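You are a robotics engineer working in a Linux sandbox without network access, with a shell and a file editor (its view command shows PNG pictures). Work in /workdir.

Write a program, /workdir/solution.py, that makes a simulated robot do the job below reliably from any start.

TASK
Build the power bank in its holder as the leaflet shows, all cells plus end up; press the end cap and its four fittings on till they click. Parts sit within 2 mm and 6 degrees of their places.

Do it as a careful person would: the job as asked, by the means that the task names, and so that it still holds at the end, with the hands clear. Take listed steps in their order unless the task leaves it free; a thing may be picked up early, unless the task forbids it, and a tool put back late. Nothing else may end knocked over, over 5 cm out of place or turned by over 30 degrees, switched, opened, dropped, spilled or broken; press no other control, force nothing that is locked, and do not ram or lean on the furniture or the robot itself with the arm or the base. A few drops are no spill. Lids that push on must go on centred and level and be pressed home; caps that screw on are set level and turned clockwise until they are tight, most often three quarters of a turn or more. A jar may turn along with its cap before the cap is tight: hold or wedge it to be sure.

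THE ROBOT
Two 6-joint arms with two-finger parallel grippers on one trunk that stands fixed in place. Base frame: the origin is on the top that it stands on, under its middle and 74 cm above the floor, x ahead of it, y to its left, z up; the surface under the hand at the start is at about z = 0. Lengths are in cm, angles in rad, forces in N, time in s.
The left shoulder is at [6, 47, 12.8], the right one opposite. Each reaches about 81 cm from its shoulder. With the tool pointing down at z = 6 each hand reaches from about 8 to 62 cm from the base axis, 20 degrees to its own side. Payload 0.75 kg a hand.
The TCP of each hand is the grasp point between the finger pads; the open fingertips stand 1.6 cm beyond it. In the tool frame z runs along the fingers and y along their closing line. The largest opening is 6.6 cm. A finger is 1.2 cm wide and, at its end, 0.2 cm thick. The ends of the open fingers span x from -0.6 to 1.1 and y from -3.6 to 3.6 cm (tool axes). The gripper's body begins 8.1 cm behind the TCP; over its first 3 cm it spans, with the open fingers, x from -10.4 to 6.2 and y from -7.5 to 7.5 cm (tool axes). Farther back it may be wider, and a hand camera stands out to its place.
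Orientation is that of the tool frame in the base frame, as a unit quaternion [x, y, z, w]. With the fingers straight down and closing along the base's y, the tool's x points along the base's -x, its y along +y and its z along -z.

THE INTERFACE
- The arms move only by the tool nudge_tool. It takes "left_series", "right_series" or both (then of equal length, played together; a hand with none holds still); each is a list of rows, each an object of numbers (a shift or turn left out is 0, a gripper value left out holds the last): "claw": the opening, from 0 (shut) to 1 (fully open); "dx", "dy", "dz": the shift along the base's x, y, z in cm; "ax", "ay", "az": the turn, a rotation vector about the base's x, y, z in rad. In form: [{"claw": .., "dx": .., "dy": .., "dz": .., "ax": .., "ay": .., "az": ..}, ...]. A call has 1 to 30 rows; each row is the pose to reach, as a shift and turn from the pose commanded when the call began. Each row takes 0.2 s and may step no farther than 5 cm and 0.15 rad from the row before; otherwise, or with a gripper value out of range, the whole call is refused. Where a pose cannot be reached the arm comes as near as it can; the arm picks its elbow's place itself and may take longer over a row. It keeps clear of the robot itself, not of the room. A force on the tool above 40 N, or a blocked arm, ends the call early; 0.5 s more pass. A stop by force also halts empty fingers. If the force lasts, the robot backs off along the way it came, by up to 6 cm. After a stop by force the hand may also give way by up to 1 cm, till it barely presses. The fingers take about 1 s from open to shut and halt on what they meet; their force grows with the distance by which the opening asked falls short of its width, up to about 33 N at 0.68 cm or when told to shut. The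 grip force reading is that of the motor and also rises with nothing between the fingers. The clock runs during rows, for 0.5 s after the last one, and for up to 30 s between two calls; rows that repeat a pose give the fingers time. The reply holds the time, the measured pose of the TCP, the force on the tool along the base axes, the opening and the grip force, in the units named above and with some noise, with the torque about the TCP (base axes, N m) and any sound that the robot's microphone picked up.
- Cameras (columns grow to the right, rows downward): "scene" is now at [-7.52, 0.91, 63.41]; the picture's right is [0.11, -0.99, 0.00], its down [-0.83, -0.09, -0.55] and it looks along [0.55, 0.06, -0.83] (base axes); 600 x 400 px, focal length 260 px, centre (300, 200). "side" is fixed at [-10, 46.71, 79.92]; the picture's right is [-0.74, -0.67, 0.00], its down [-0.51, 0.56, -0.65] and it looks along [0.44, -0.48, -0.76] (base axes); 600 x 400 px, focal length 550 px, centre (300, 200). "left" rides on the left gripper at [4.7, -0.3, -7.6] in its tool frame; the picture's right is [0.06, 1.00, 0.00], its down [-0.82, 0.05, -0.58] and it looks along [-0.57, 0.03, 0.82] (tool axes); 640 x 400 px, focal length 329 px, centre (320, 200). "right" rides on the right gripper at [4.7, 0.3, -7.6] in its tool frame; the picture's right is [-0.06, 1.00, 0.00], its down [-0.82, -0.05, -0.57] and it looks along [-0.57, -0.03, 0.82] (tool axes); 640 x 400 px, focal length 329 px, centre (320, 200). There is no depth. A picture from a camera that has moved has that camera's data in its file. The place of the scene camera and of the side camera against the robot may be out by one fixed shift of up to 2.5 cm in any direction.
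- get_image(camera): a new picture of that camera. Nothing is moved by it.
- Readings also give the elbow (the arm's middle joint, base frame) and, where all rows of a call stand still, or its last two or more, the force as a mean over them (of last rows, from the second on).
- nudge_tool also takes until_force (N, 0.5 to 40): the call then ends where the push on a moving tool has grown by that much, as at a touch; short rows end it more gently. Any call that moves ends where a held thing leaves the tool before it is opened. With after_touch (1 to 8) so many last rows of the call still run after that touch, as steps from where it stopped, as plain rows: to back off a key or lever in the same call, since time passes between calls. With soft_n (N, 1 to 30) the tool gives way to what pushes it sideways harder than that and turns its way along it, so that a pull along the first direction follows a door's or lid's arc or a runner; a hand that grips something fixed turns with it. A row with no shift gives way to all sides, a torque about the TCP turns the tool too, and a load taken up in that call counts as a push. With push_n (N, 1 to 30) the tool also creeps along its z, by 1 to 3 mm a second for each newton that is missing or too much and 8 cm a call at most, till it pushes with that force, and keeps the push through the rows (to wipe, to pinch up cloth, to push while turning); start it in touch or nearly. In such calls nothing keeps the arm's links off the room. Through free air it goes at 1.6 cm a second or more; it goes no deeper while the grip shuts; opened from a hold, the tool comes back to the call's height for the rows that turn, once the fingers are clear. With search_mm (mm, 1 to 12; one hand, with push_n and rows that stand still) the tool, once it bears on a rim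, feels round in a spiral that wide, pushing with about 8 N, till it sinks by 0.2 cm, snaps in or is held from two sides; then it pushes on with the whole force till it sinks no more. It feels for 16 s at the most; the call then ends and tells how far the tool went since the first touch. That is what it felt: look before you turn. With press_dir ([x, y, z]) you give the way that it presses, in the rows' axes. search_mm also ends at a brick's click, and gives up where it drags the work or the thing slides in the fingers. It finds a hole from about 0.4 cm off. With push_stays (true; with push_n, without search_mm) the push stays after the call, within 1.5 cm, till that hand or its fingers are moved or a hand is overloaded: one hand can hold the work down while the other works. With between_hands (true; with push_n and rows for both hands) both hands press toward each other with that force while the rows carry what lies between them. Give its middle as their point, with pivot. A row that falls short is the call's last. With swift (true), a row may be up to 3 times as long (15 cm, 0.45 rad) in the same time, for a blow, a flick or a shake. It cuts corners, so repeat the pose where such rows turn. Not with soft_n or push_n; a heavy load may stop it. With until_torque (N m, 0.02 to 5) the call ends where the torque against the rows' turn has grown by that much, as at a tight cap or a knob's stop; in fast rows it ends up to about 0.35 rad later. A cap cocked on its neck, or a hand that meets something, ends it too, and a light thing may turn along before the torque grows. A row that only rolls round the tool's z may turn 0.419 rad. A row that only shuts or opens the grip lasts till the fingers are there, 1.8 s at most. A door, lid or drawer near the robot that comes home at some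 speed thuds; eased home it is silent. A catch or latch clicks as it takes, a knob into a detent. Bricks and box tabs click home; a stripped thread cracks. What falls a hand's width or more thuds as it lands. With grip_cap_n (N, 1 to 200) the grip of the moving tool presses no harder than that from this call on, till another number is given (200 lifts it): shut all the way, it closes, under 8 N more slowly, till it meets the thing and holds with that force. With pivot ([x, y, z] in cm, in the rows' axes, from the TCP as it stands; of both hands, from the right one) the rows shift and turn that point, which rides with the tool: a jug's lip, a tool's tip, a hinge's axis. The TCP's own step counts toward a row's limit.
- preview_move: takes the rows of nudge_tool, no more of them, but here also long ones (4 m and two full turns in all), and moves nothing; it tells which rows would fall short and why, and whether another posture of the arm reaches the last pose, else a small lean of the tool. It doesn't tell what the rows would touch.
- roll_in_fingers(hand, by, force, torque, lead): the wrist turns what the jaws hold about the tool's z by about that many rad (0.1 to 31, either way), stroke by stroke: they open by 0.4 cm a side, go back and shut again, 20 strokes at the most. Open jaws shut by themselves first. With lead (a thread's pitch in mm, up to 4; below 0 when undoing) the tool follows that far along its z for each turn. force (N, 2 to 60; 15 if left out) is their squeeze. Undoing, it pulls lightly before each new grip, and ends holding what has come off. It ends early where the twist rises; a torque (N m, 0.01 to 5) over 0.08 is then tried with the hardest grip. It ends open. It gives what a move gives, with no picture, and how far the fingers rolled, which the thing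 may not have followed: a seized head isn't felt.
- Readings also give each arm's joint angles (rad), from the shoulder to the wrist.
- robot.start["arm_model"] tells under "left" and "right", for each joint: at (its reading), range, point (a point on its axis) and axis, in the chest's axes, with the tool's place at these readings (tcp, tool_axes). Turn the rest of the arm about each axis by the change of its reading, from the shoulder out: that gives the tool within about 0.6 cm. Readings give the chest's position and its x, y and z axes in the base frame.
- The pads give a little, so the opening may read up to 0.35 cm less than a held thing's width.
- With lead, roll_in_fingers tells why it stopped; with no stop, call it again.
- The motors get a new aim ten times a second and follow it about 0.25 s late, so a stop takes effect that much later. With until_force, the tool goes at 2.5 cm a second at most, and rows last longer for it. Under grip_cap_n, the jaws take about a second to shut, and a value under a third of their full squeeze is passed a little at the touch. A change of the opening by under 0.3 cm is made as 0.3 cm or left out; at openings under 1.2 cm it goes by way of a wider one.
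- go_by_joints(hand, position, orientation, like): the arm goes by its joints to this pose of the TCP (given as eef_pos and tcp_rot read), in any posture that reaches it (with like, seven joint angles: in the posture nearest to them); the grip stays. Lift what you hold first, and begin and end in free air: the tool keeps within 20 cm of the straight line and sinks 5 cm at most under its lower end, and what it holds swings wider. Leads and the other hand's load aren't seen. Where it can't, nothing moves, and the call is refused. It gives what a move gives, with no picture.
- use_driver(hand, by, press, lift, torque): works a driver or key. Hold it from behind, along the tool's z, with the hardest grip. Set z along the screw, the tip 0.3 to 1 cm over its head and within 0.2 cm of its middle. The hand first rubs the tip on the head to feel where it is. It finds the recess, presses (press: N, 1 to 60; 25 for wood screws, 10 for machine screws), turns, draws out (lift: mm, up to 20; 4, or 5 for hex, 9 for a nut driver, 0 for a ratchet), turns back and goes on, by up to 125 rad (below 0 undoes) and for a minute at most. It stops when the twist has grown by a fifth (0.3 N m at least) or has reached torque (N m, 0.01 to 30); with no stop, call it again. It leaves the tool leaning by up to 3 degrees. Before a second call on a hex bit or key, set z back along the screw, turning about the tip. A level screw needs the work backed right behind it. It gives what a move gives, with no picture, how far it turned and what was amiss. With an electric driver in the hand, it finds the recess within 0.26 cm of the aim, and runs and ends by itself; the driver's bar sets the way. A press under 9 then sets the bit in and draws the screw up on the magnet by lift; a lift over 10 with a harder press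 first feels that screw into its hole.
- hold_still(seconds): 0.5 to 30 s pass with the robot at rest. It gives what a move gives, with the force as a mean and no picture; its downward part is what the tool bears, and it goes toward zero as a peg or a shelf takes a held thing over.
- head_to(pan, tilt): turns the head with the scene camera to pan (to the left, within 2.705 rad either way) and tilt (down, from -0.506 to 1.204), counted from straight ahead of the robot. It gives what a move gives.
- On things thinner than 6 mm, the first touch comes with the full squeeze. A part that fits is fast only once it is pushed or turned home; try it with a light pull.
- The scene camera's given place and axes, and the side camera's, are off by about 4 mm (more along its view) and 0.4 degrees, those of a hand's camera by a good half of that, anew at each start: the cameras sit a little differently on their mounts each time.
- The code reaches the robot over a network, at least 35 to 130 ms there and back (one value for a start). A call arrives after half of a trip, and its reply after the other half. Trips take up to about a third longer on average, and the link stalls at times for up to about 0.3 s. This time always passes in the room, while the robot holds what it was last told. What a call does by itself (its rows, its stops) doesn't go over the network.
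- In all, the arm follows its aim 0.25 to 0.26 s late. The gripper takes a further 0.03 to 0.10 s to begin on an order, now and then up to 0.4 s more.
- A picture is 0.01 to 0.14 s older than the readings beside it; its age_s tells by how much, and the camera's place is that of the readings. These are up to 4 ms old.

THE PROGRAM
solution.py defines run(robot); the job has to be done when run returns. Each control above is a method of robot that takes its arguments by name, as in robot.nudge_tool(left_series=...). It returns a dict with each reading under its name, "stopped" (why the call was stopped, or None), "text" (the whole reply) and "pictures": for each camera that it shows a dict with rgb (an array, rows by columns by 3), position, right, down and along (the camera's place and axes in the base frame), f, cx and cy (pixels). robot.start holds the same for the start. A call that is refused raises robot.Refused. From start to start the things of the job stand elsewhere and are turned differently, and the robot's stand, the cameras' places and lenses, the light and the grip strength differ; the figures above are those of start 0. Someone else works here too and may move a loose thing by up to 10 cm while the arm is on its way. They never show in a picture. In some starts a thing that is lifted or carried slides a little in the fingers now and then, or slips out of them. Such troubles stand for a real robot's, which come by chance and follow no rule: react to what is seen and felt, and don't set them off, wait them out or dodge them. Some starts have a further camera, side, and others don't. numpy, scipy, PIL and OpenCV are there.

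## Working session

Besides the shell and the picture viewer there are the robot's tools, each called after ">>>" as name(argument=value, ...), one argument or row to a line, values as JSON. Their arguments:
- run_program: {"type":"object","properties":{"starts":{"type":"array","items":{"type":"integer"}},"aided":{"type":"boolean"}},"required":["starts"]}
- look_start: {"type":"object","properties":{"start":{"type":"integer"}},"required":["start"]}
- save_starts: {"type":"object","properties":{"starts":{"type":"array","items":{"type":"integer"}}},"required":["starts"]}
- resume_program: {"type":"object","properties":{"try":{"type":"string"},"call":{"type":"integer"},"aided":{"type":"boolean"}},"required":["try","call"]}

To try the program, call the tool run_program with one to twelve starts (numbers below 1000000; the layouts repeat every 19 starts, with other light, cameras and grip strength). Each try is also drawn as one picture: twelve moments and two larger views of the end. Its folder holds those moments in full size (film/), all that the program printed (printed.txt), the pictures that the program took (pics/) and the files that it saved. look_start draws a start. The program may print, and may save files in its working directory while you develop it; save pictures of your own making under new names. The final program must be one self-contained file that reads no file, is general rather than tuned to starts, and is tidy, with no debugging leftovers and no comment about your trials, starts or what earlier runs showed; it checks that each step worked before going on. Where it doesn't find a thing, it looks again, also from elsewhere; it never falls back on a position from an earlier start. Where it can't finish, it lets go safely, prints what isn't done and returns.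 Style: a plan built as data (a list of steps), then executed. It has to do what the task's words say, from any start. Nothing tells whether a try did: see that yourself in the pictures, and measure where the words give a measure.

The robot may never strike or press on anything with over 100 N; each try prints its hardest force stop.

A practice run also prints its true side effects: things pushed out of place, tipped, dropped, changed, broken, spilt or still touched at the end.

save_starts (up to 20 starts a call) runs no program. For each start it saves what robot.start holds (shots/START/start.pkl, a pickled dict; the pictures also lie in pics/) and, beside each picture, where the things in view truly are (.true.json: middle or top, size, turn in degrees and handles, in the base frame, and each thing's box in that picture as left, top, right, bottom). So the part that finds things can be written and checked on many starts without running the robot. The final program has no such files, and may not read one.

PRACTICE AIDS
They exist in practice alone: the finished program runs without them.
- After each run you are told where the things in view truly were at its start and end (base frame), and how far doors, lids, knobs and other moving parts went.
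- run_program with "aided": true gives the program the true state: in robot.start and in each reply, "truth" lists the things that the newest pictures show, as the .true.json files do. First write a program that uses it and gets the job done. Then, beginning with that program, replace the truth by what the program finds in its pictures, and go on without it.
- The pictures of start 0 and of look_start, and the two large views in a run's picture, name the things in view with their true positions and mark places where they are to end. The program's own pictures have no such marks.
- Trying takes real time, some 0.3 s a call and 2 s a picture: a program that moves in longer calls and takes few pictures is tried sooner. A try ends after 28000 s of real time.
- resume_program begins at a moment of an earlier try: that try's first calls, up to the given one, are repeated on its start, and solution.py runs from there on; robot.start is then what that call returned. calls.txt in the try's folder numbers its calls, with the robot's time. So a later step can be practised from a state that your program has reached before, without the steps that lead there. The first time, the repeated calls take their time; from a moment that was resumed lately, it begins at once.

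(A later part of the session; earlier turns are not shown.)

View /workdir/v/show.jpg

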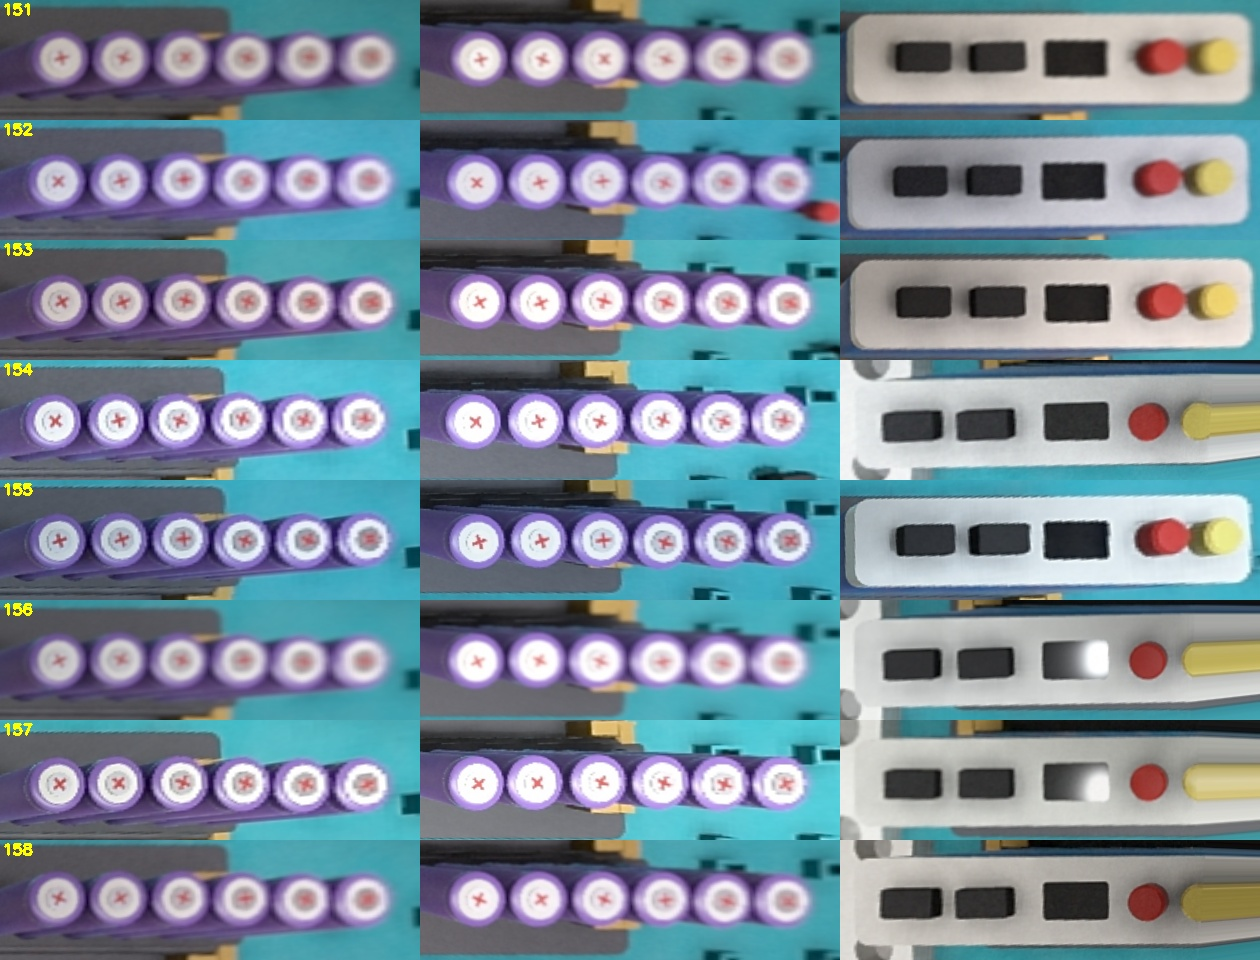

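>>> run_program(
  starts=[159,160,161,162,163,164,165,166],
)

```text
start 159: the program ran to its end; ended at 1130 s after 986 calls; force stops 0; side effects: none; picture: runs/052_start159/film.png
truly, at the start (base frame, cm): purple cell middle [11.9, 4.7, 3.3], turned -29.0 degrees; purple cell middle [26.6, 16.0, 3.9], turned -90.0 degrees; purple cell middle [18.8, 1.8, 3.3], turned 105.0 degrees; purple cell middle [49.5, 21.1, 3.6], turned 176.0 degrees; purple cell middle [32.0, 16.0, 3.9], turned -90.0 degrees; purple cell middle [32.0, 11.8, 3.9], turned -90.0 degrees; orange cell spacer middle [38.2, 24.9, 1.0], turned 102.0 degrees; contact strip middle [45.8, 23.5, 1.1], turned -92.0 degrees; green charge board middle [39.8, 7.5, 1.4], turned -88.0 degrees; charge gauge middle [45.8, 7.5, 1.3], turned -90.0 degrees; blue aluminium sleeve middle [45.3, -21.5, 3.8], turned -92.0 degrees; white end cap middle [37.8, -21.5, 1.5], turned -90.0 degrees; rubber port cover middle [19.0, -17.0, 0.6], turned -163.0 degrees; rubber port cover middle [11.3, -21.2, 0.6], turned -138.0 degrees; red power button middle [28.0, -26.0, 0.9], turned 88.0 degrees; yellow torch lens middle [25.1, -13.6, 0.9], turned -168.0 degrees
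truly, at the end (base frame, cm): purple cell middle [30.3, -4.6, 4.7], turned -28.0 degrees; purple cell middle [30.3, 1.5, 4.7], turned -113.0 degrees; purple cell middle [30.3, -6.6, 4.7], turned 112.0 degrees; purple cell middle [30.3, 3.6, 4.7], turned 121.0 degrees; purple cell middle [30.3, -0.5, 4.7], turned -114.0 degrees; purple cell middle [30.3, -2.5, 4.7], turned -114.0 degrees; orange cell spacer middle [30.3, -1.5, 8.0], turned 90.0 degrees; contact strip middle [30.4, -1.5, 8.3], turned -90.0 degrees; green charge board middle [30.4, -1.5, 8.9], turned -90.0 degrees; charge gauge middle [30.4, -2.3, 8.9], turned -90.0 degrees; blue aluminium sleeve middle [30.3, -1.6, 6.0], turned -90.0 degrees; white end cap middle [30.3, -1.6, 9.9], turned -89.0 degrees; rubber port cover middle [30.3, 0.4, 10.5], turned -89.0 degrees; rubber port cover middle [30.3, 2.8, 10.5], turned -89.0 degrees; red power button middle [30.3, -4.9, 10.5], turned 125.0 degrees; yellow torch lens middle [30.3, -6.6, 10.5], turned -163.0 degrees
The power bank is built.

start 160: the program ran to its end; ended at 1337 s after 1070 calls; force stops 0; side effects: none; picture: runs/052_start160/film.png
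truly, at the start (base frame, cm): purple cell middle [26.6, 20.2, 3.9], turned -90.0 degrees; purple cell middle [17.7, 18.1, 0.9], turned -96.0 degrees; purple cell middle [18.0, 6.2, 0.9], turned -95.0 degrees; purple cell middle [49.1, 23.3, 3.6], turned -112.0 degrees; purple cell middle [32.0, 16.0, 3.9], turned -90.0 degrees; purple cell middle [32.0, 11.8, 3.9], turned -90.0 degrees; orange cell spacer middle [34.9, 30.8, 1.0], turned 39.0 degrees; contact strip middle [45.8, 23.5, 1.1], turned -92.0 degrees; green charge board middle [39.8, 7.5, 1.4], turned -88.0 degrees; charge gauge middle [45.8, 7.5, 1.3], turned -90.0 degrees; blue aluminium sleeve middle [47.0, -7.0, 3.8], turned 100.0 degrees; white end cap middle [37.8, -21.5, 1.5], turned -90.0 degrees; rubber port cover middle [20.8, -7.7, 0.6], turned -30.0 degrees; rubber port cover middle [15.2, -6.8, 0.6], turned 155.0 degrees; yellow torch lens middle [22.2, -22.6, 0.9], turned -64.0 degrees; power bank base middle [30.3, -1.5, 2.3], turned -90.0 degrees
truly, at the end (base frame, cm): purple cell middle [30.3, -4.4, 4.7], turned -113.0 degrees; purple cell middle [30.3, 3.8, 4.7], turned -21.0 degrees; purple cell middle [30.3, 1.7, 4.7], turned -74.0 degrees; purple cell middle [30.3, -0.3, 4.7], turned -166.0 degrees; purple cell middle [30.3, -2.4, 4.7], turned -113.0 degrees; purple cell middle [30.3, -6.5, 4.7], turned -114.0 degrees; orange cell spacer middle [30.3, -1.4, 8.0], turned -90.0 degrees; contact strip middle [30.4, -1.4, 8.3], turned -90.0 degrees; green charge board middle [30.4, -1.4, 8.9], turned -90.0 degrees; charge gauge middle [30.4, -2.1, 8.9], turned -90.0 degrees; blue aluminium sleeve middle [30.3, -1.3, 6.0], turned 90.0 degrees; white end cap middle [30.3, -1.3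, 9.9], turned -90.0 degrees; rubber port cover middle [30.3, 0.7, 10.5], turned -90.0 degrees; rubber port cover middle [30.3, 3.1, 10.5], turned 90.0 degrees; red power button middle [30.3, -4.6, 10.5], turned -86.0 degrees; yellow torch lens middle [30.3, -6.3, 10.5], turned -57.0 degrees
The power bank is built.

start 161: the program ran to its end; ended at 1069 s after 895 calls; force stops 0; side effects: none; picture: runs/052_start161/film.png
truly, at the start (base frame, cm): purple cell middle [26.6, 20.2, 3.9], turned -90.0 degrees; purple cell middle [10.0, 8.9, 3.3], turned -103.0 degrees; purple cell middle [10.6, 1.6, 3.3], turned -20.0 degrees; purple cell middle [32.0, 20.2, 3.9], turned -90.0 degrees; purple cell middle [32.0, 16.0, 3.9], turned -90.0 degrees; purple cell middle [32.0, 11.8, 3.9], turned -90.0 degrees; orange cell spacer middle [32.6, 28.0, 1.0], turned 177.0 degrees; contact strip middle [45.8, 23.5, 1.1], turned -92.0 degrees; green charge board middle [39.8, 7.5, 1.4], turned -88.0 degrees; charge gauge middle [45.8, 7.5, 1.3], turned -90.0 degrees; blue aluminium sleeve middle [45.3, -21.5, 3.8], turned -92.0 degrees; white end cap middle [37.8, -21.5, 1.5], turned -90.0 degrees; rubber port cover middle [27.6, -20.8, 0.9], turned -124.0 degrees; rubber port cover middle [21.1, -11.2, 0.6], turned 85.0 degrees; red power button middle [24.0, -0.1, 0.9], turned 117.0 degrees; yellow torch lens middle [13.0, -13.3, 0.6], turned -160.0 degrees
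truly, at the end (base frame, cm): purple cell middle [30.3, -2.6, 4.7], turned -113.0 degrees; purple cell middle [30.4, -6.7, 4.7], turned -126.0 degrees; purple cell middle [30.3, -4.7, 4.7], turned -44.0 degrees; purple cell middle [30.2, 3.5, 4.7], turned -114.0 degrees; purple cell middle [30.3, 1.5, 4.7], turned -114.0 degrees; purple cell middle [30.3, -0.5, 4.7], turned -114.0 degrees; orange cell spacer middle [30.3, -1.5, 8.0], turned 90.0 degrees; contact strip middle [30.3, -1.5, 8.3], turned -90.0 degrees; green charge board middle [30.3, -1.5, 8.9], turned -90.0 degrees; charge gauge middle [30.3, -2.3, 8.9], turned -89.0 degrees; blue aluminium sleeve middle [30.3, -1.5, 6.0], turned -89.0 degrees; white end cap middle [30.3, -1.5, 9.9], turned -89.0 degrees; rubber port cover middle [30.2, 2.9, 10.5], turned -90.0 degrees; rubber port cover middle [30.3, 0.5, 10.5], turned 91.0 degrees; red power button middle [30.3, -4.8, 10.5], turned -147.0 degrees; yellow torch lens middle [30.4, -6.5, 10.5], turned -150.0 degrees
The power bank is built.

start 162: the program ran to its end; ended at 1075 s after 806 calls; force stops 0; side effects: none; picture: runs/052_start162/film.png
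truly, at the start (base frame, cm): purple cell middle [7.9, 21.4, 0.9], turned 92.0 degrees; purple cell middle [7.9, 18.0, 0.9], turned -93.0 degrees; purple cell middle [5.1, -13.3, 3.3], turned 132.0 degrees; purple cell middle [22.9, 24.9, 3.6], turned -45.0 degrees; purple cell middle [22.0, 16.0, 3.9], turned -90.0 degrees; purple cell middle [22.0, 11.8, 3.9], turned -90.0 degrees; orange cell spacer middle [25.3, 29.2, 1.0], turned -2.0 degrees; contact strip middle [35.8, 23.5, 1.1], turned -92.0 degrees; green charge board middle [29.8, 7.5, 1.4], turned -88.0 degrees; charge gauge middle [35.8, 7.5, 1.3], turned -90.0 degrees; blue aluminium sleeve middle [34.7, -20.8, 3.8], turned -69.0 degrees; white end cap middle [27.8, -21.5, 1.5], turned -90.0 degrees; rubber port cover middle [20.5, -25.6, 0.9], turned -74.0 degrees; rubber port cover middle [16.2, -18.8, 0.9], turned 167.0 degrees; red power button middle [16.8, -12.2, 0.9], turned -10.0 degrees; yellow torch lens middle [10.0, -6.3, 0.6], turned 32.0 degrees
truly, at the end (base frame, cm): purple cell middle [20.4, 1.5, 4.7], turned 161.0 degrees; purple cell middle [6.5, 27.1, 0.9], turned 56.0 degrees; purple cell middle [20.3, -4.6, 4.7], turned 107.0 degrees; purple cell middle [20.3, -6.6, 4.7], turned -70.0 degrees; purple cell middle [20.3, -2.6, 4.7], turned -114.0 degrees; purple cell middle [20.3, -0.5, 4.7], turned -114.0 degrees; orange cell spacer middle [25.3, 29.2, 1.0], turned -2.0 degrees; contact strip middle [35.8, 23.5, 1.1], turned -92.0 degrees; green charge board middle [29.8, 7.5, 1.4], turned -88.0 degrees; charge gauge middle [35.8, 7.5, 1.3], turned -90.0 degrees; blue aluminium sleeve middle [34.7, -20.8, 3.8], turned -69.0 degrees; white end cap middle [27.8, -21.5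, 1.5], turned -90.0 degrees; rubber port cover middle [20.5, -25.6, 0.9], turned -74.0 degrees; rubber port cover middle [16.2, -18.8, 0.9], turned 167.0 degrees; red power button middle [16.8, -12.2, 0.9], turned -10.0 degrees; yellow torch lens middle [10.0, -6.3, 0.6], turned 32.0 degrees
the cell is not where it was; trying again
the fingers missed the cell; trying again
the fingers missed the cell; trying again
the fingers missed the cell; trying again
the fingers missed the cell; trying again
the fingers missed the cell; trying again
the fingers missed the cell; trying again
the fingers missed the cell; trying again
Stopped: too many tries have failed.  Not done: cell, spacer, contact strip, board, gauge, sleeve, end cap, red button, yellow lens, port cover, port cover.

start 163: the program ran to its end; ended at 1267 s after 1063 calls; force stops 0; side effects: none; picture: runs/052_start163/film.png
truly, at the start (base frame, cm): purple cell middle [26.6, 20.2, 3.9], turned -90.0 degrees; purple cell middle [14.9, 16.8, 3.3], turned 73.0 degrees; purple cell middle [18.1, 14.7, 0.9], turned 87.0 degrees; purple cell middle [32.0, 20.2, 3.9], turned -90.0 degrees; purple cell middle [32.0, 16.0, 3.9], turned -90.0 degrees; purple cell middle [32.2, -13.3, 3.6], turned 129.0 degrees; orange cell spacer middle [39.4, 26.9, 1.0], turned 97.0 degrees; contact strip middle [45.8, 23.5, 1.1], turned -92.0 degrees; green charge board middle [39.8, 7.5, 1.4], turned -88.0 degrees; charge gauge middle [45.8, 7.5, 1.3], turned -90.0 degrees; blue aluminium sleeve middle [45.4, -19.3, 3.8], turned 58.0 degrees; white end cap middle [37.8, -21.5, 1.5], turned -90.0 degrees; rubber port cover middle [16.1, -12.0, 0.6], turned 36.0 degrees; rubber port cover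 middle [23.2, -26.4, 0.9], turned -119.0 degrees; red power button middle [29.2, -23.2, 0.9], turned 66.0 degrees; yellow torch lens middle [21.0, -1.4, 0.6], turned -57.0 degrees
truly, at the end (base frame, cm): purple cell middle [30.3, -4.7, 4.7], turned -113.0 degrees; purple cell middle [30.3, 1.5, 4.7], turned 78.0 degrees; purple cell middle [30.3, 3.5, 4.7], turned 176.0 degrees; purple cell middle [30.3, -0.6, 4.7], turned -114.0 degrees; purple cell middle [30.3, -2.6, 4.7], turned -114.0 degrees; purple cell middle [30.3, -6.7, 4.7], turned 165.0 degrees; orange cell spacer middle [30.3, -1.6, 8.0], turned 90.0 degrees; contact strip middle [30.3, -1.6, 8.3], turned -90.0 degrees; green charge board middle [30.3, -1.6, 8.9], turned -90.0 degrees; charge gauge middle [30.2, -2.4, 8.9], turned -90.0 degrees; blue aluminium sleeve middle [30.3, -1.6, 6.0], turned 90.0 degrees; white end cap middle [30.3, -1.6, 9.9], turned -90.0 degrees; rubber port cover middle [30.3, 0.4, 10.5], turned 89.0 degrees; rubber port cover middle [30.3, 2.8, 10.5], turned -90.0 degrees; red power button middle [30.3, -4.9, 10.5], turned 101.0 degrees; yellow torch lens middle [30.3, -6.6, 10.5], turned -106.0 degrees
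the yellow lens has slipped in the fingers; trying again
The power bank is built.

start 164: the program ran to its end; ended at 1273 s after 1067 calls; force stops 1, the hardest at 40 N; side effects: none; picture: runs/052_start164/film.png
truly, at the start (base frame, cm): purple cell middle [15.6, 12.4, 3.3], turned -88.0 degrees; purple cell middle [26.6, 16.0, 3.9], turned -90.0 degrees; purple cell middle [22.8, 6.0, 3.6], turned 177.0 degrees; purple cell middle [37.3, 36.4, 0.9], turned 179.0 degrees; purple cell middle [32.0, 16.0, 3.9], turned -90.0 degrees; purple cell middle [32.0, 11.8, 3.9], turned -90.0 degrees; orange cell spacer middle [39.8, 23.5, 1.0], turned -88.0 degrees; contact strip middle [45.8, 23.5, 1.1], turned -92.0 degrees; green charge board middle [39.8, 7.5, 1.4], turned -88.0 degrees; charge gauge middle [45.8, 7.5, 1.3], turned -90.0 degrees; blue aluminium sleeve middle [46.6, -15.9, 3.8], turned 116.0 degrees; white end cap middle [37.8, -21.5, 1.5], turned -90.0 degrees; rubber port cover middle [23.3, -3.9, 0.9], turned 108.0 degrees; rubber port cover middle [24.2, -20.6, 0.9], turned -74.0 degrees; red power button middle [9.7, -1.4, 0.6], turned -27.0 degrees; yellow torch lens middle [23.6, -9.0, 0.9], turned 0.0 degrees
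truly, at the end (base frame, cm): purple cell middle [30.3, 1.5, 4.7], turned -80.0 degrees; purple cell middle [30.3, -0.6, 4.7], turned -112.0 degrees; purple cell middle [30.3, -6.7, 4.7], turned -175.0 degrees; purple cell middle [30.3, 3.5, 4.7], turned -48.0 degrees; purple cell middle [30.3, -4.7, 4.7], turned -113.0 degrees; purple cell middle [30.3, -2.6, 4.7], turned -112.0 degrees; orange cell spacer middle [30.3, -1.6, 8.0], turned -90.0 degrees; contact strip middle [30.3, -1.6, 8.3], turned -90.0 degrees; green charge board middle [30.3, -1.6, 8.9], turned -90.0 degrees; charge gauge middle [30.3, -2.4, 8.9], turned -90.0 degrees; blue aluminium sleeve middle [30.3, -1.6, 6.0], turned 91.0 degrees; white end cap middle [30.3, -1.6, 9.9], turned -89.0 degrees; rubber port cover middle [30.3, 0.4, 10.5], turned 92.0 degrees; rubber port cover middle [30.2, 2.8, 10.5], turned -89.0 degrees; red power button middle [30.3, -4.9, 10.6], turned 33.0 degrees; yellow torch lens middle [30.4, -6.6, 10.5], turned 67.0 degrees
The red button sits in its place, but it has not been heard to click.
The power bank is built.

start 165: the program ran to its end; ended at 1324 s after 1131 calls; force stops 0; side effects: none; picture: runs/052_start165/film.png
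truly, at the start (base frame, cm): purple cell middle [17.3, 18.6, 0.9], turned 91.0 degrees; purple cell middle [26.6, 16.0, 3.9], turned -90.0 degrees; purple cell middle [22.4, -10.4, 3.6], turned 13.0 degrees; purple cell middle [32.0, 20.2, 3.9], turned -90.0 degrees; purple cell middle [32.0, 16.0, 3.9], turned -90.0 degrees; purple cell middle [32.0, 11.8, 3.9], turned -90.0 degrees; orange cell spacer middle [33.2, 31.3, 1.0], turned 44.0 degrees; contact strip middle [45.8, 23.5, 1.1], turned -92.0 degrees; green charge board middle [39.8, 7.5, 1.4], turned -88.0 degrees; charge gauge middle [45.8, 7.5, 1.3], turned -90.0 degrees; blue aluminium sleeve middle [48.0, -13.6, 3.8], turned -94.0 degrees; white end cap middle [37.8, -21.5, 1.5], turned -90.0 degrees; rubber port cover middle [13.1, -18.6, 0.6], turned -69.0 degrees; rubber port cover middle [21.1, -6.9, 0.5], turned 104.0 degrees; red power button middle [14.0, -10.0, 0.6], turned -73.0 degrees; yellow torch lens middle [19.3, 7.9, 0.6], turned 114.0 degrees
truly, at the end (base frame, cm): purple cell middle [30.3, 3.7, 4.7], turned 71.0 degrees; purple cell middle [30.3, -0.4, 4.7], turned -113.0 degrees; purple cell middle [30.4, -6.6, 4.7], turned 18.0 degrees; purple cell middle [30.3, 1.6, 4.7], turned -114.0 degrees; purple cell middle [30.3, -2.5, 4.7], turned -114.0 degrees; purple cell middle [30.3, -4.5, 4.7], turned -113.0 degrees; orange cell spacer middle [30.4, -1.5, 8.0], turned 90.0 degrees; contact strip middle [30.4, -1.5, 8.3], turned -90.0 degrees; green charge board middle [30.3, -1.5, 8.9], turned -90.0 degrees; charge gauge middle [30.3, -2.3, 8.9], turned -90.0 degrees; blue aluminium sleeve middle [30.3, -1.5, 6.0], turned -89.0 degrees; white end cap middle [30.3, -1.5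, 9.9], turned -89.0 degrees; rubber port cover middle [30.3, 2.9, 10.5], turned -89.0 degrees; rubber port cover middle [30.3, 0.5, 10.5], turned 92.0 degrees; red power button middle [30.4, -4.8, 10.5], turned -67.0 degrees; yellow torch lens middle [30.4, -6.5, 10.5], turned 121.0 degrees
The power bank is built.

start 166: the program ran to its end; ended at 1715 s after 1538 calls; force stops 0; side effects: none; picture: runs/052_start166/film.png
truly, at the start (base frame, cm): purple cell middle [9.0, 17.9, 3.3], turned 133.0 degrees; purple cell middle [8.3, 9.2, 3.3], turned -173.0 degrees; purple cell middle [16.9, -4.8, 3.3], turned -132.0 degrees; purple cell middle [53.5, 32.1, 0.9], turned -89.0 degrees; purple cell middle [32.0, 16.0, 3.9], turned -90.0 degrees; purple cell middle [32.0, 11.8, 3.9], turned -90.0 degrees; orange cell spacer middle [31.6, 28.9, 1.0], turned 154.0 degrees; contact strip middle [45.8, 23.5, 1.1], turned -92.0 degrees; green charge board middle [39.8, 7.5, 1.4], turned -88.0 degrees; charge gauge middle [45.8, 7.5, 1.3], turned -90.0 degrees; blue aluminium sleeve middle [43.9, -18.8, 3.8], turned -92.0 degrees; white end cap middle [37.8, -21.5, 1.5], turned -90.0 degrees; rubber port cover middle [26.1, -19.6, 0.9], turned -25.0 degrees; rubber port cover middle [23.2, -4.7, 0.9], turned -110.0 degrees; red power button middle [27.8, -24.2, 0.9], turned -144.0 degrees; yellow torch lens middle [24.1, -10.4, 0.9], turned 149.0 degrees
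truly, at the end (base frame, cm): purple cell middle [30.3, 1.4, 4.7], turned 140.0 degrees; purple cell middle [30.3, -6.8, 4.7], turned 164.0 degrees; purple cell middle [30.3, -4.8, 4.7], turned -126.0 degrees; purple cell middle [30.3, 3.5, 4.7], turned 176.0 degrees; purple cell middle [30.3, -2.7, 4.7], turned -114.0 degrees; purple cell middle [30.3, -0.7, 4.7], turned -113.0 degrees; orange cell spacer middle [30.3, -1.7, 8.0], turned 90.0 degrees; contact strip middle [30.3, -1.6, 8.3], turned -90.0 degrees; green charge board middle [30.3, -1.7, 8.9], turned -90.0 degrees; charge gauge middle [30.3, -2.4, 8.9], turned -90.0 degrees; blue aluminium sleeve middle [30.3, -1.7, 6.0], turned -90.0 degrees; white end cap middle [30.3, -1.6, 9.9], turned -90.0 degrees; rubber port cover middle [30.3, 2.8, 10.5], turned -91.0 degrees; rubber port cover middle [30.3, 0.4, 10.5], turned 90.0 degrees; red power button middle [30.3, -4.9, 10.5], turned -106.0 degrees; yellow torch lens middle [30.3, -6.6, 10.5], turned -173.0 degrees
The power bank is built.
```

```bash
cd /workdir; f=runs/052_start162/log.txt; n=$(grep -n "STEP 5" $f | head -1 | cut -d: -f1); sed -n "$n,\$p" $f | grep -v "stops so far" | cut -c1-170 | head -90
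```

```text
STEP 5 cell 470 time 760 cpu 74
  locate 472 cell agree 0.80 moved [ 1.  -1.5 -0.1] mm [-0.  -0.1  0.5] deg at [11.37 17.42  1.06] tilt 90.0
  POLES [472] tilt 90 [[None], [0.99]]
 PICK 472 cell left [ 8.12 17.59  1.05] tilt 90 gap 1.4 tool z [ 0.71 -0.04 -0.71]
  locate 474 cell agree 0.61 moved [-1.5  0.6 -1.1] mm [-0.  -0.5 -0.2] deg at [11.21 17.47  0.94] tilt 90.5
  locate 474 cell agree 0.61 moved [-1.5  0.6 -1.1] mm [-0.  -0.5 -0.2] deg at [11.21 17.47  0.94] tilt 90.5
  locate 476 cell agree 0.30 moved [-0.4 -0.2 -0.8] mm [-0.  -0.2  0.1] deg at [11.17 17.46  0.87] tilt 90.7
PRINT 476 the cell is not where it was; trying again
EXAMINE [ 7.93 17.64  1.  ] left [479, 481]
  locate 481 mat agree 0.68 moved [ 0.9 -3.4  0. ] mm [-0.   0.   0.2] deg at [25.78 -1.93  0.  ] tilt 0.0
  FOUND cell [ 6.66 26.77  0.91] z 0.91 tilt 90 yaw -124 ['0.95', '0.00']
SEARCHED time 781 cpu 75
SAVED f481.pkl call 481
  locate 483 cell agree 0.69 moved [ 0.3  0.  -0.3] mm [0.1 0.2 0. ] deg at [ 9.38 24.96  0.88] tilt 89.8
  POLES [483] tilt 90 [[None], [1.01]]
 PICK 483 cell left [ 6.68 26.77  0.89] tilt 90 gap 1.4 tool z [ 0.59 -0.39 -0.71]
  locate 485 cell agree 0.63 moved [-0.3 -0.1 -0.5] mm [ 0.   0.  -0.2] deg at [ 9.36 24.95  0.83] tilt 89.8
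  locate 485 cell agree 0.63 moved [-0.3 -0.1 -0.5] mm [ 0.   0.  -0.2] deg at [ 9.36 24.95  0.83] tilt 89.8
  locate 487 cell agree 0.69 moved [-0.4  0.6 -1.6] mm [0.2 0.3 0.1] deg at [ 9.31 25.01  0.67] tilt 89.4
  locate 487 cell agree 0.94 moved [ 0.3 -1.   3.5] mm [-1.4 -2.  -0.4] deg at [ 9.34 24.91  1.02] tilt 91.9
  locate 487 cell agree 0.66 moved [ 0.3  0.3 -0.5] mm [0.  0.  0.2] deg at [ 9.37 24.94  0.86] tilt 90.0
  locate 490 cell agree 0.80 moved [-1.4  0.3 -1.1] mm [0.1 0.2 0.6] deg at [ 9.2  24.94  0.92] tilt 91.6
  POLES [485, 487, 490] tilt 92 [[None, None, None], [None, None, None]]
   creep 491 T z 2.92 err [10.8  7.5  6.4] mm [8.7 1.  4. ] deg F [-1.1, -2.0, 5.7]
   creep 492 T z 2.22 err [10.9  7.6 13.3] mm [8.7 1.  3.9] deg F [-0.9, -1.0, 5.8]
   creep 493 T z 1.67 err [11.1  7.6 18.6] mm [8.8 0.9 3.9] deg F [0.4, 1.1, 6.1]
   creep 494   z 1.22 err [11.1  7.6 23.1] mm [8.8 0.9 3.9] deg F [-0.7, 1.4, 5.3]
   creep 497 T z 2.92 err [11.2  7.7  5.9] mm [8.9 0.9 3.8] deg F [0.6, 0.7, 5.3]
   creep 498 T z 2.22 err [11.3  7.8 12.9] mm [8.9 0.9 3.8] deg F [-0.2, 1.8, 4.1]
   creep 499 T z 1.67 err [11.5  7.5 18.6] mm [8.9 0.9 3.8] deg F [0.4, 1.4, 4.1]
   creep 500   z 1.22 err [11.5  7.5 23.1] mm [8.9 0.9 3.8] deg F [0.9, 0.8, 3.3]
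   creep 503 T z 2.92 err [11.6  7.6  6. ] mm [8.9 0.8 3.7] deg F [0.1, 0.6, 3.9]
   creep 504 T z 2.22 err [11.6  7.6 12.9] mm [8.8 0.8 3.8] deg F [0.9, 1.7, 3.1]
   creep 505 T z 1.67 err [11.7  7.6 18.4] mm [8.8 0.8 3.8] deg F [0.9, 0.9, 4.1]
   creep 506   z 1.22 err [11.7  7.6 22.9] mm [8.8 0.8 3.8] deg F [0.7, 0.3, 4.3]
   creep 509 T z 2.92 err [11.7  7.7  5.8] mm [8.8 0.8 3.8] deg F [1.2, 1.7, 2.6]
   creep 510 T z 2.22 err [11.7  7.7 12.8] mm [8.8 0.8 3.8] deg F [0.7, 1.2, 3.3]
   creep 511 T z 1.67 err [11.7  7.7 18.2] mm [8.9 0.8 3.7] deg F [0.2, 0.9, 1.8]
   creep 512   z 1.22 err [11.7  7.7 22.7] mm [8.9 0.8 3.7] deg F [0.6, 1.4, 3.6]
   creep 515 T z 2.92 err [11.8  7.7  5.7] mm [8.9 0.8 3.7] deg F [1.6, 1.7, 2.9]
   creep 516 T z 2.22 err [11.8  7.7 12.7] mm [9.  0.7 3.7] deg F [0.3, 0.5, 2.9]
   creep 517 T z 1.67 err [11.8  7.7 18.1] mm [9.  0.7 3.7] deg F [0.9, 0.9, 2.1]
   creep 518   z 1.22 err [11.8  7.7 22.6] mm [9.  0.7 3.7] deg F [0.4, 1.7, 2.5]
  jaws [ 0.3  0.3 -0.1] mm [-0.  -0.   0.1] deg w 0.0
  jaws [ 0.3  0.3 -0.2] mm [ 0.1 -0.   0.1] deg w 3.19
PRINT 522 the fingers missed the cell; trying again
EXAMINE [ 6.5  26.74  1.  ] left [526, 528]
  FOUND cell [ 6.64 26.74  0.94] z 0.92 tilt 90 yaw -124 ['0.89', '0.80']
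SEARCHED time 852 cpu 78
SAVED f528.pkl call 528
  locate 530 cell agree 0.68 moved [ 0.3  0.4 -0.3] mm [0.  0.  0.2] deg at [ 9.37 24.96  0.89] tilt 89.6
  POLES [530] tilt 90 [[None], [1.03]]
 PICK 530 cell left [ 6.67 26.77  0.92] tilt 90 gap 1.4 tool z [ 0.59 -0.39 -0.71]
  locate 532 cell agree 0.61 moved [-0.3 -0.1 -0.5] mm [ 0.   0.  -0.3] deg at [ 9.34 24.95  0.85] tilt 89.6
  locate 532 cell agree 0.61 moved [-0.3 -0.1 -0.5] mm [ 0.   0.  -0.3] deg at [ 9.34 24.95  0.85] tilt 89.6
  locate 534 cell agree 0.68 moved [-0.   0.5 -1.3] mm [0.1 0.2 0.3] deg at [ 9.34 25.    0.72] tilt 89.3
  locate 534 cell agree 0.92 moved [-0.1 -0.8  2.2] mm [-1.  -1.4 -0.5] deg at [ 9.33 24.92  0.93] tilt 91.0
  locate 534 cell agree 0.66 moved [ 0.2  0.6 -0.7] mm [0.  0.  0.4] deg at [ 9.36 24.96  0.84] tilt 90.0
  locate 537 cell agree 0.80 moved [-1.2  0.6 -0.4] mm [-0.  -0.1  0.6] deg at [ 9.21 24.98  0.9 ] tilt 91.1
  POLES [532, 534, 537] tilt 91 [[None, None, None], [None, None, None]]
   creep 538 T z 2.95 err [9.  4.3 6.8] mm [8.2 1.1 3.5] deg F [-2.5, -2.6, 5.5]
   creep 539 T z 2.25 err [ 9.3  4.3 13.7] mm [8.2 1.1 3.5] deg F [-4.4, -0.3, 2.7]
   creep 540 T z 1.70 err [ 9.5  4.5 19.2] mm [8.2 1.1 3.5] deg F [-2.5, 0.6, 4.1]
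   creep 541   z 1.25 err [ 9.6  4.6 23.6] mm [8.2 1.1 3.5] deg F [-1.9, 0.1, 3.9]
   creep 544 T z 2.95 err [9.9 4.8 6.4] mm [8.2 0.9 3.6] deg F [-2.1, -0.3, 3.2]
   creep 545 T z 2.25 err [10.   4.9 13.3] mm [8.2 0.9 3.6] deg F [-1.6, -0.6, 2.4]
   creep 546 T z 1.70 err [10.1  5.  18.7] mm [8.2 0.9 3.6] deg F [-1.3, 0.7, 3.2]
   creep 547   z 1.25 err [10.2  5.1 23.1] mm [8.2 0.9 3.6] deg F [-1.1, -0.4, 2.5]
   creep 550 T z 2.95 err [10.3  5.2  6. ] mm [8.2 0.9 3.6] deg F [-1.4, -0.4, 1.5]
   creep 551 T z 2.25 err [10.4  5.3 12.9] mm [8.2 0.9 3.6] deg F [-0.9, 0.3, 2.7]
   creep 552 T z 1.70 err [10.4  5.3 18.4] mm [8.2 0.9 3.6] deg F [0.3, -0.6, 1.6]
   creep 553   z 1.25 err [10.5  5.3 22.9] mm [8.2 0.9 3.6] deg F [-0.7, 0.8, 1.5]
   creep 556 T z 2.95 err [10.6  5.4  5.8] mm [8.3 0.9 3.7] deg F [-0.8, 1.5, 0.8]
   creep 557 T z 2.25 err [10.6  5.4 12.8] mm [8.3 0.9 3.7] deg F [-0.6, 1.0, -0.2]
   creep 558 T z 1.70 err [10.6  5.5 18.2] mm [8.3 0.9 3.7] deg F [0.5, 0.1, 1.1]
   creep 559   z 1.25 err [10.6  5.5 22.7] mm [8.3 0.9 3.7] deg F [-0.6, 0.7, 1.9]
   creep 562 T z 2.95 err [9.9 4.9 5.8] mm [8.2 0.9 3.4] deg F [-0.5, -3.2, 1.7]
   creep 563 T z 2.25 err [10.   5.1 12.7] mm [8.2 0.9 3.4] deg F [-2.1, -2.7, 2.6]
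   creep 564 T z 1.70 err [10.1  5.2 18.2] mm [8.2 0.9 3.4] deg F [-0.9, -2.5, 2.8]
   creep 565   z 1.25 err [10.2  5.2 22.7] mm [8.2 0.8 3.5] deg F [-1.6, -1.1, 2.3]
  jaws [ 0.4  0.3 -0.1] mm [-0.  -0.2 -0. ] deg w 0.0
  jaws [ 0.3  0.2 -0. ] mm [-0.  0.  0.] deg w 3.19
PRINT 569 the fingers missed the cell; trying again
EXAMINE [ 6.5  26.78  1.  ] left [573, 575]
  FOUND cell [ 6.66 26.73  0.99] z 0.94 tilt 89 yaw -124 ['0.65', '0.72']
SEARCHED time 925 cpu 81
SAVED f575.pkl call 575
  locate 577 cell agree 0.70 moved [ 0.   0.6 -0.3] mm [-0.1 -0.2  0.3] deg at [ 9.36 24.97  0.91] tilt 89.4
  POLES [577] tilt 89 [[None], [1.02]]
 PICK 577 cell left [ 6.65 26.78  0.95] tilt 89 gap 1.4 tool z [ 0.59 -0.39 -0.71]
```

```bash
cd /workdir; f=runs/052_start164/log.txt; sed -n '/STEP 12/,/STEP 13/p' $f | grep -v "stops so far" | cut -c1-200 | sed -n '1,150p' | awk '/SINK/{p=1} p||!/creep/' | head -130
```

```text
STEP 12 red button 773 time 1294 cpu 108
 PICK 773 red button right [10.14 -1.06  0.58] tilt 0 gap 1.4 tool z [ 0.  0. -1.]
  locate 775 red button agree 0.90 moved [-0.3  0.4 -0.3] mm [-0. -0. -0.] deg at [10.11 -1.02 -0.02] tilt 0.0
  locate 775 red button agree 0.90 moved [-0.4  0.3 -0.2] mm [ 0. -0. -0.] deg at [10.1  -1.03 -0.02] tilt 0.0
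  locate 777 red button agree 0.79 moved [ 0.5 -0.1 -0.1] mm [-0.  0. -0.] deg at [10.16 -1.03 -0.04] tilt 0.0
  locate 777 red button agree 0.92 moved [ 0.1  0.1 -0.3] mm [-1.   1.2  0. ] deg at [10.16 -1.01 -0.07] tilt 1.6
  locate 777 red button agree 0.79 moved [-0.1 -0.  -0. ] mm [-0. -0. -0.] deg at [10.13 -1.06 -0.  ] tilt 0.0
  locate 780 red button agree 0.91 moved [-0.4 -0.3 -0.1] mm [ 0. -0. -0.] deg at [10.13 -1.05 -0.08] tilt 1.6
  jaws [-0.5  0.7  0.9] mm [ 0.2  0.  -0.1] deg w 1.1
  grip 788 True agree 0.71 moved [0.5 0.  1.5] mm [-0.  -0.5  0. ] deg w 1.1
  tips in part [0.91 0.9 ]
  grip 790 True agree 0.64 moved [-0.6 -0.1  0.7] mm [ 0.   0.9 -0. ] deg w 1.1
  locate 790 end cap agree 0.85 moved [-0.5  0.3  0. ] mm [-0. -0. -0.] deg at [30.69 -0.96  9.47] tilt 0.1
  grip 792 True agree 0.71 moved [-0.6 -0.   0.4] mm [0. 1. 0.] deg w 1.1
  locate 792 end cap agree 0.90 moved [ 0.  -0.4  0.1] mm [-0. -0. -0.] deg at [30.69 -1.    9.48] tilt 0.1
  grip 795 True agree 0.71 moved [ 0.4 -0.  -1.3] mm [ 0.  -0.7  0. ] deg w 1.1
  locate 795 end cap agree 0.93 moved [-0.   0.1  0. ] mm [-0.  -0.   0.1] deg at [30.69 -0.99  9.48] tilt 0.1
  SINK 804 from [ 0.1 -0.4  6.5] mm [-0.6  0.2  0.4] deg rests 0.25 owed 0.37 now [0.4 0.4 2.5] mm [-0.  -0.2  0.5] deg
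  PRESS 6 steps, clicked False [-2.3 -0.7 -1.4] mm [0.1 0.1 0. ] deg
  jaws [ 0.  -0.1  0.1] mm [-0. -0. -0.] deg w 2.05
  locate 816 red button agree 0.91 moved [-0.  -0.2  0. ] mm [-0.  0. -0.] deg at [30.78 -4.31  9.96] tilt 0.1
  locate 818 red button agree 0.91 moved [-0.   0.1  0. ] mm [-0. -0. -0.] deg at [30.78 -4.3   9.96] tilt 0.1
  locate 818 red button agree 0.74 moved [-1.1  0.6  0.2] mm [0.5 0.3 0. ] deg at [30.66 -4.24  9.98] tilt 0.5
  locate 818 end cap agree 0.99 moved [-0. -0. -0.] mm [-0. -0.  0.] deg at [30.68 -1.    9.49] tilt 0.1
RESULT red button True [-0.   1.3  0.2] mm [ 0.5 -0.3 -0. ] deg
 PUSHHOME 818
   creep 820 T z 14.07 err [2.1 1.6 1.6] mm [ 0.4 -0.6 -0.5] deg F [0.9, 3.9, 7.0]
   creep 821 T z 13.57 err [-0.1  1.  -0. ] mm [0.4 0.1 0.2] deg F [2.0, 4.6, 5.8]
   creep 822   z 13.07 err [-0.2  0.3  0.6] mm [0.4 0.1 0.3] deg F [3.2, 6.7, 10.2]
   creep 823   z 12.93 err [0.3 0.4 1.9] mm [0.4 0.  0.3] deg F [5.3, 9.8, 14.6]
   creep 824   z 12.92 err [0.6 0.6 1.9] mm [ 0.7 -0.1  0.2] deg F [6.3, 11.7, 17.8]
  SINK 824 from [-0.2  0.3  6.6] mm [0.4 0.1 0.3] deg rests 0.64 owed 0.38 now [0.6 0.6 6.4] mm [ 0.7 -0.1  0.2] deg
   call 830 {} {'stopped': 'stopped in row 1 (right hand): the force on the tool passed its limit at 40 N (the readings are from after the stop); the commanded pose is now the measured one', 'stopped 
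  PRESS 5 steps, clicked False [-1.1 -0.2 -0.1] mm [ 0.  -0.   0.1] deg
  locate 834 red button agree 0.90 moved [ 0.2  0.1 -0. ] mm [-0. -0. -0.] deg at [30.8  -4.29  9.96] tilt 0.1
  locate 836 red button agree 0.90 moved [0.1 0.2 0. ] mm [-0. -0. -0.] deg at [30.81 -4.27  9.96] tilt 0.1
  locate 836 red button agree 0.82 moved [-1.5  0.3  0.7] mm [ 0.7 -0.2  0. ] deg at [30.66 -4.24 10.03] tilt 0.7
  locate 836 end cap agree 0.98 moved [ 0. -0. -0.] mm [-0.  -0.  -0.1] deg at [30.72 -0.97  9.49] tilt 0.1
RESULT red button True [-0.4  1.5  0.7] mm [ 0.2 -0.7  0.1] deg
 PUSHHOME 836
   creep 838 T z 14.07 err [1.6 1.9 1.7] mm [ 0.4 -0.1  0.1] deg F [1.9, 5.1, 6.9]
   creep 839   z 13.57 err [ 0.  -0.8 -1.5] mm [-0.2  0.2  0.1] deg F [6.3, 8.5, 5.8]
   creep 840   z 13.07 err [-0.3 -0.   0.5] mm [0.1 0.1 0.1] deg F [5.1, 7.1, 7.0]
   creep 841   z 12.92 err [0.5 0.3 1.5] mm [0.1 0.  0.1] deg F [6.8, 12.0, 14.2]
   creep 842   z 12.87 err [0.6 0.4 2. ] mm [ 0.4 -0.2  0.1] deg F [8.0, 11.7, 16.3]
  SINK 842 from [-0.3 -0.   6.5] mm [0.1 0.1 0.1] deg rests 0.60 owed 0.35 now [0.6 0.4 6. ] mm [ 0.4 -0.2  0.1] deg
  PRESS 4 steps, clicked False [-0.6 -0.2 -0.1] mm [-0.  -0.3  0.3] deg
  locate 851 red button agree 0.90 moved [ 0.1  0.1 -0. ] mm [-0.  0. -0.] deg at [30.82 -4.26  9.96] tilt 0.1
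  locate 853 red button agree 0.90 moved [ 0.   0.1 -0. ] mm [-0. -0. -0.] deg at [30.82 -4.25  9.96] tilt 0.1
  locate 853 red button agree 0.80 moved [-1.8  0.2  0.9] mm [0.7 0.2 0. ] deg at [30.64 -4.23 10.05] tilt 0.6
  locate 853 end cap agree 0.98 moved [-0. -0. -0.] mm [-0.  -0.   0.1] deg at [30.73 -0.95  9.49] tilt 0.1
  locate 855 red button agree 0.89 moved [ 0.  -0.   0.2] mm [ 0. -0.  0.] deg at [30.83 -4.25  9.98] tilt 0.1
  locate 855 red button agree 0.82 moved [-1.8  0.2  1.3] mm [0.8 0.2 0. ] deg at [30.65 -4.23 10.11] tilt 0.7
  locate 855 end cap agree 0.97 moved [ 0. -0. -0.] mm [-0.  -0.  -0.1] deg at [30.74 -0.95  9.51] tilt 0.1
RESULT red button True [-0.7  1.7  1.3] mm [ 0.5 -0.6  0.1] deg
 PUSHHOME 855
   creep 857 T z 14.09 err [-0.1  2.   1.4] mm [0.1 0.  0.1] deg F [0.4, 2.6, 5.8]
   creep 858   z 13.59 err [-0.   0.6  1.1] mm [-0.   0.   0.1] deg F [2.1, 6.5, 6.5]
   creep 859   z 13.09 err [0.3 0.3 0.5] mm [0.1 0.1 0.1] deg F [2.3, 5.8, 5.1]
   creep 860   z 12.94 err [0.6 0.3 1.5] mm [0.1 0.1 0.1] deg F [5.1, 7.9, 12.7]
   creep 861   z 12.89 err [0.7 0.4 2. ] mm [ 0.3 -0.1  0.1] deg F [7.9, 11.5, 16.1]
  SINK 861 from [0.3 0.3 6.5] mm [0.1 0.1 0.1] deg rests 0.60 owed 0.35 now [0.7 0.4 6. ] mm [ 0.3 -0.1  0.1] deg
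  PRESS 5 steps, clicked False [-1.  -0.3 -0.2] mm [ 0.4 -0.1 -0.1] deg
  locate 871 red button agree 0.97 moved [-0.3 -0.1  0. ] mm [-0.  0. -0.] deg at [30.8  -4.26  9.99] tilt 0.1
  locate 873 red button agree 0.95 moved [ 0.1  0.1 -0.1] mm [-0.  0. -0.] deg at [30.81 -4.25  9.98] tilt 0.1
  locate 873 red button agree 1.00 moved [ 0.3  0.6 -0. ] mm [ 0.3 -0.2  0. ] deg at [30.84 -4.19  9.97] tilt 0.4
  locate 873 end cap agree 0.99 moved [ 0.  -0.  -0.1] mm [-0.  -0.  -0.1] deg at [30.72 -0.95  9.5 ] tilt 0.1
RESULT red button True [0.8 0.  0. ] mm [ 0.  -0.4  0.1] deg
SAVED s12.pkl call 873
PRINT 873 The red button sits in its place, but it has not been heard to click.
STEP 13 yellow lens 873 time 1479 cpu 115
```

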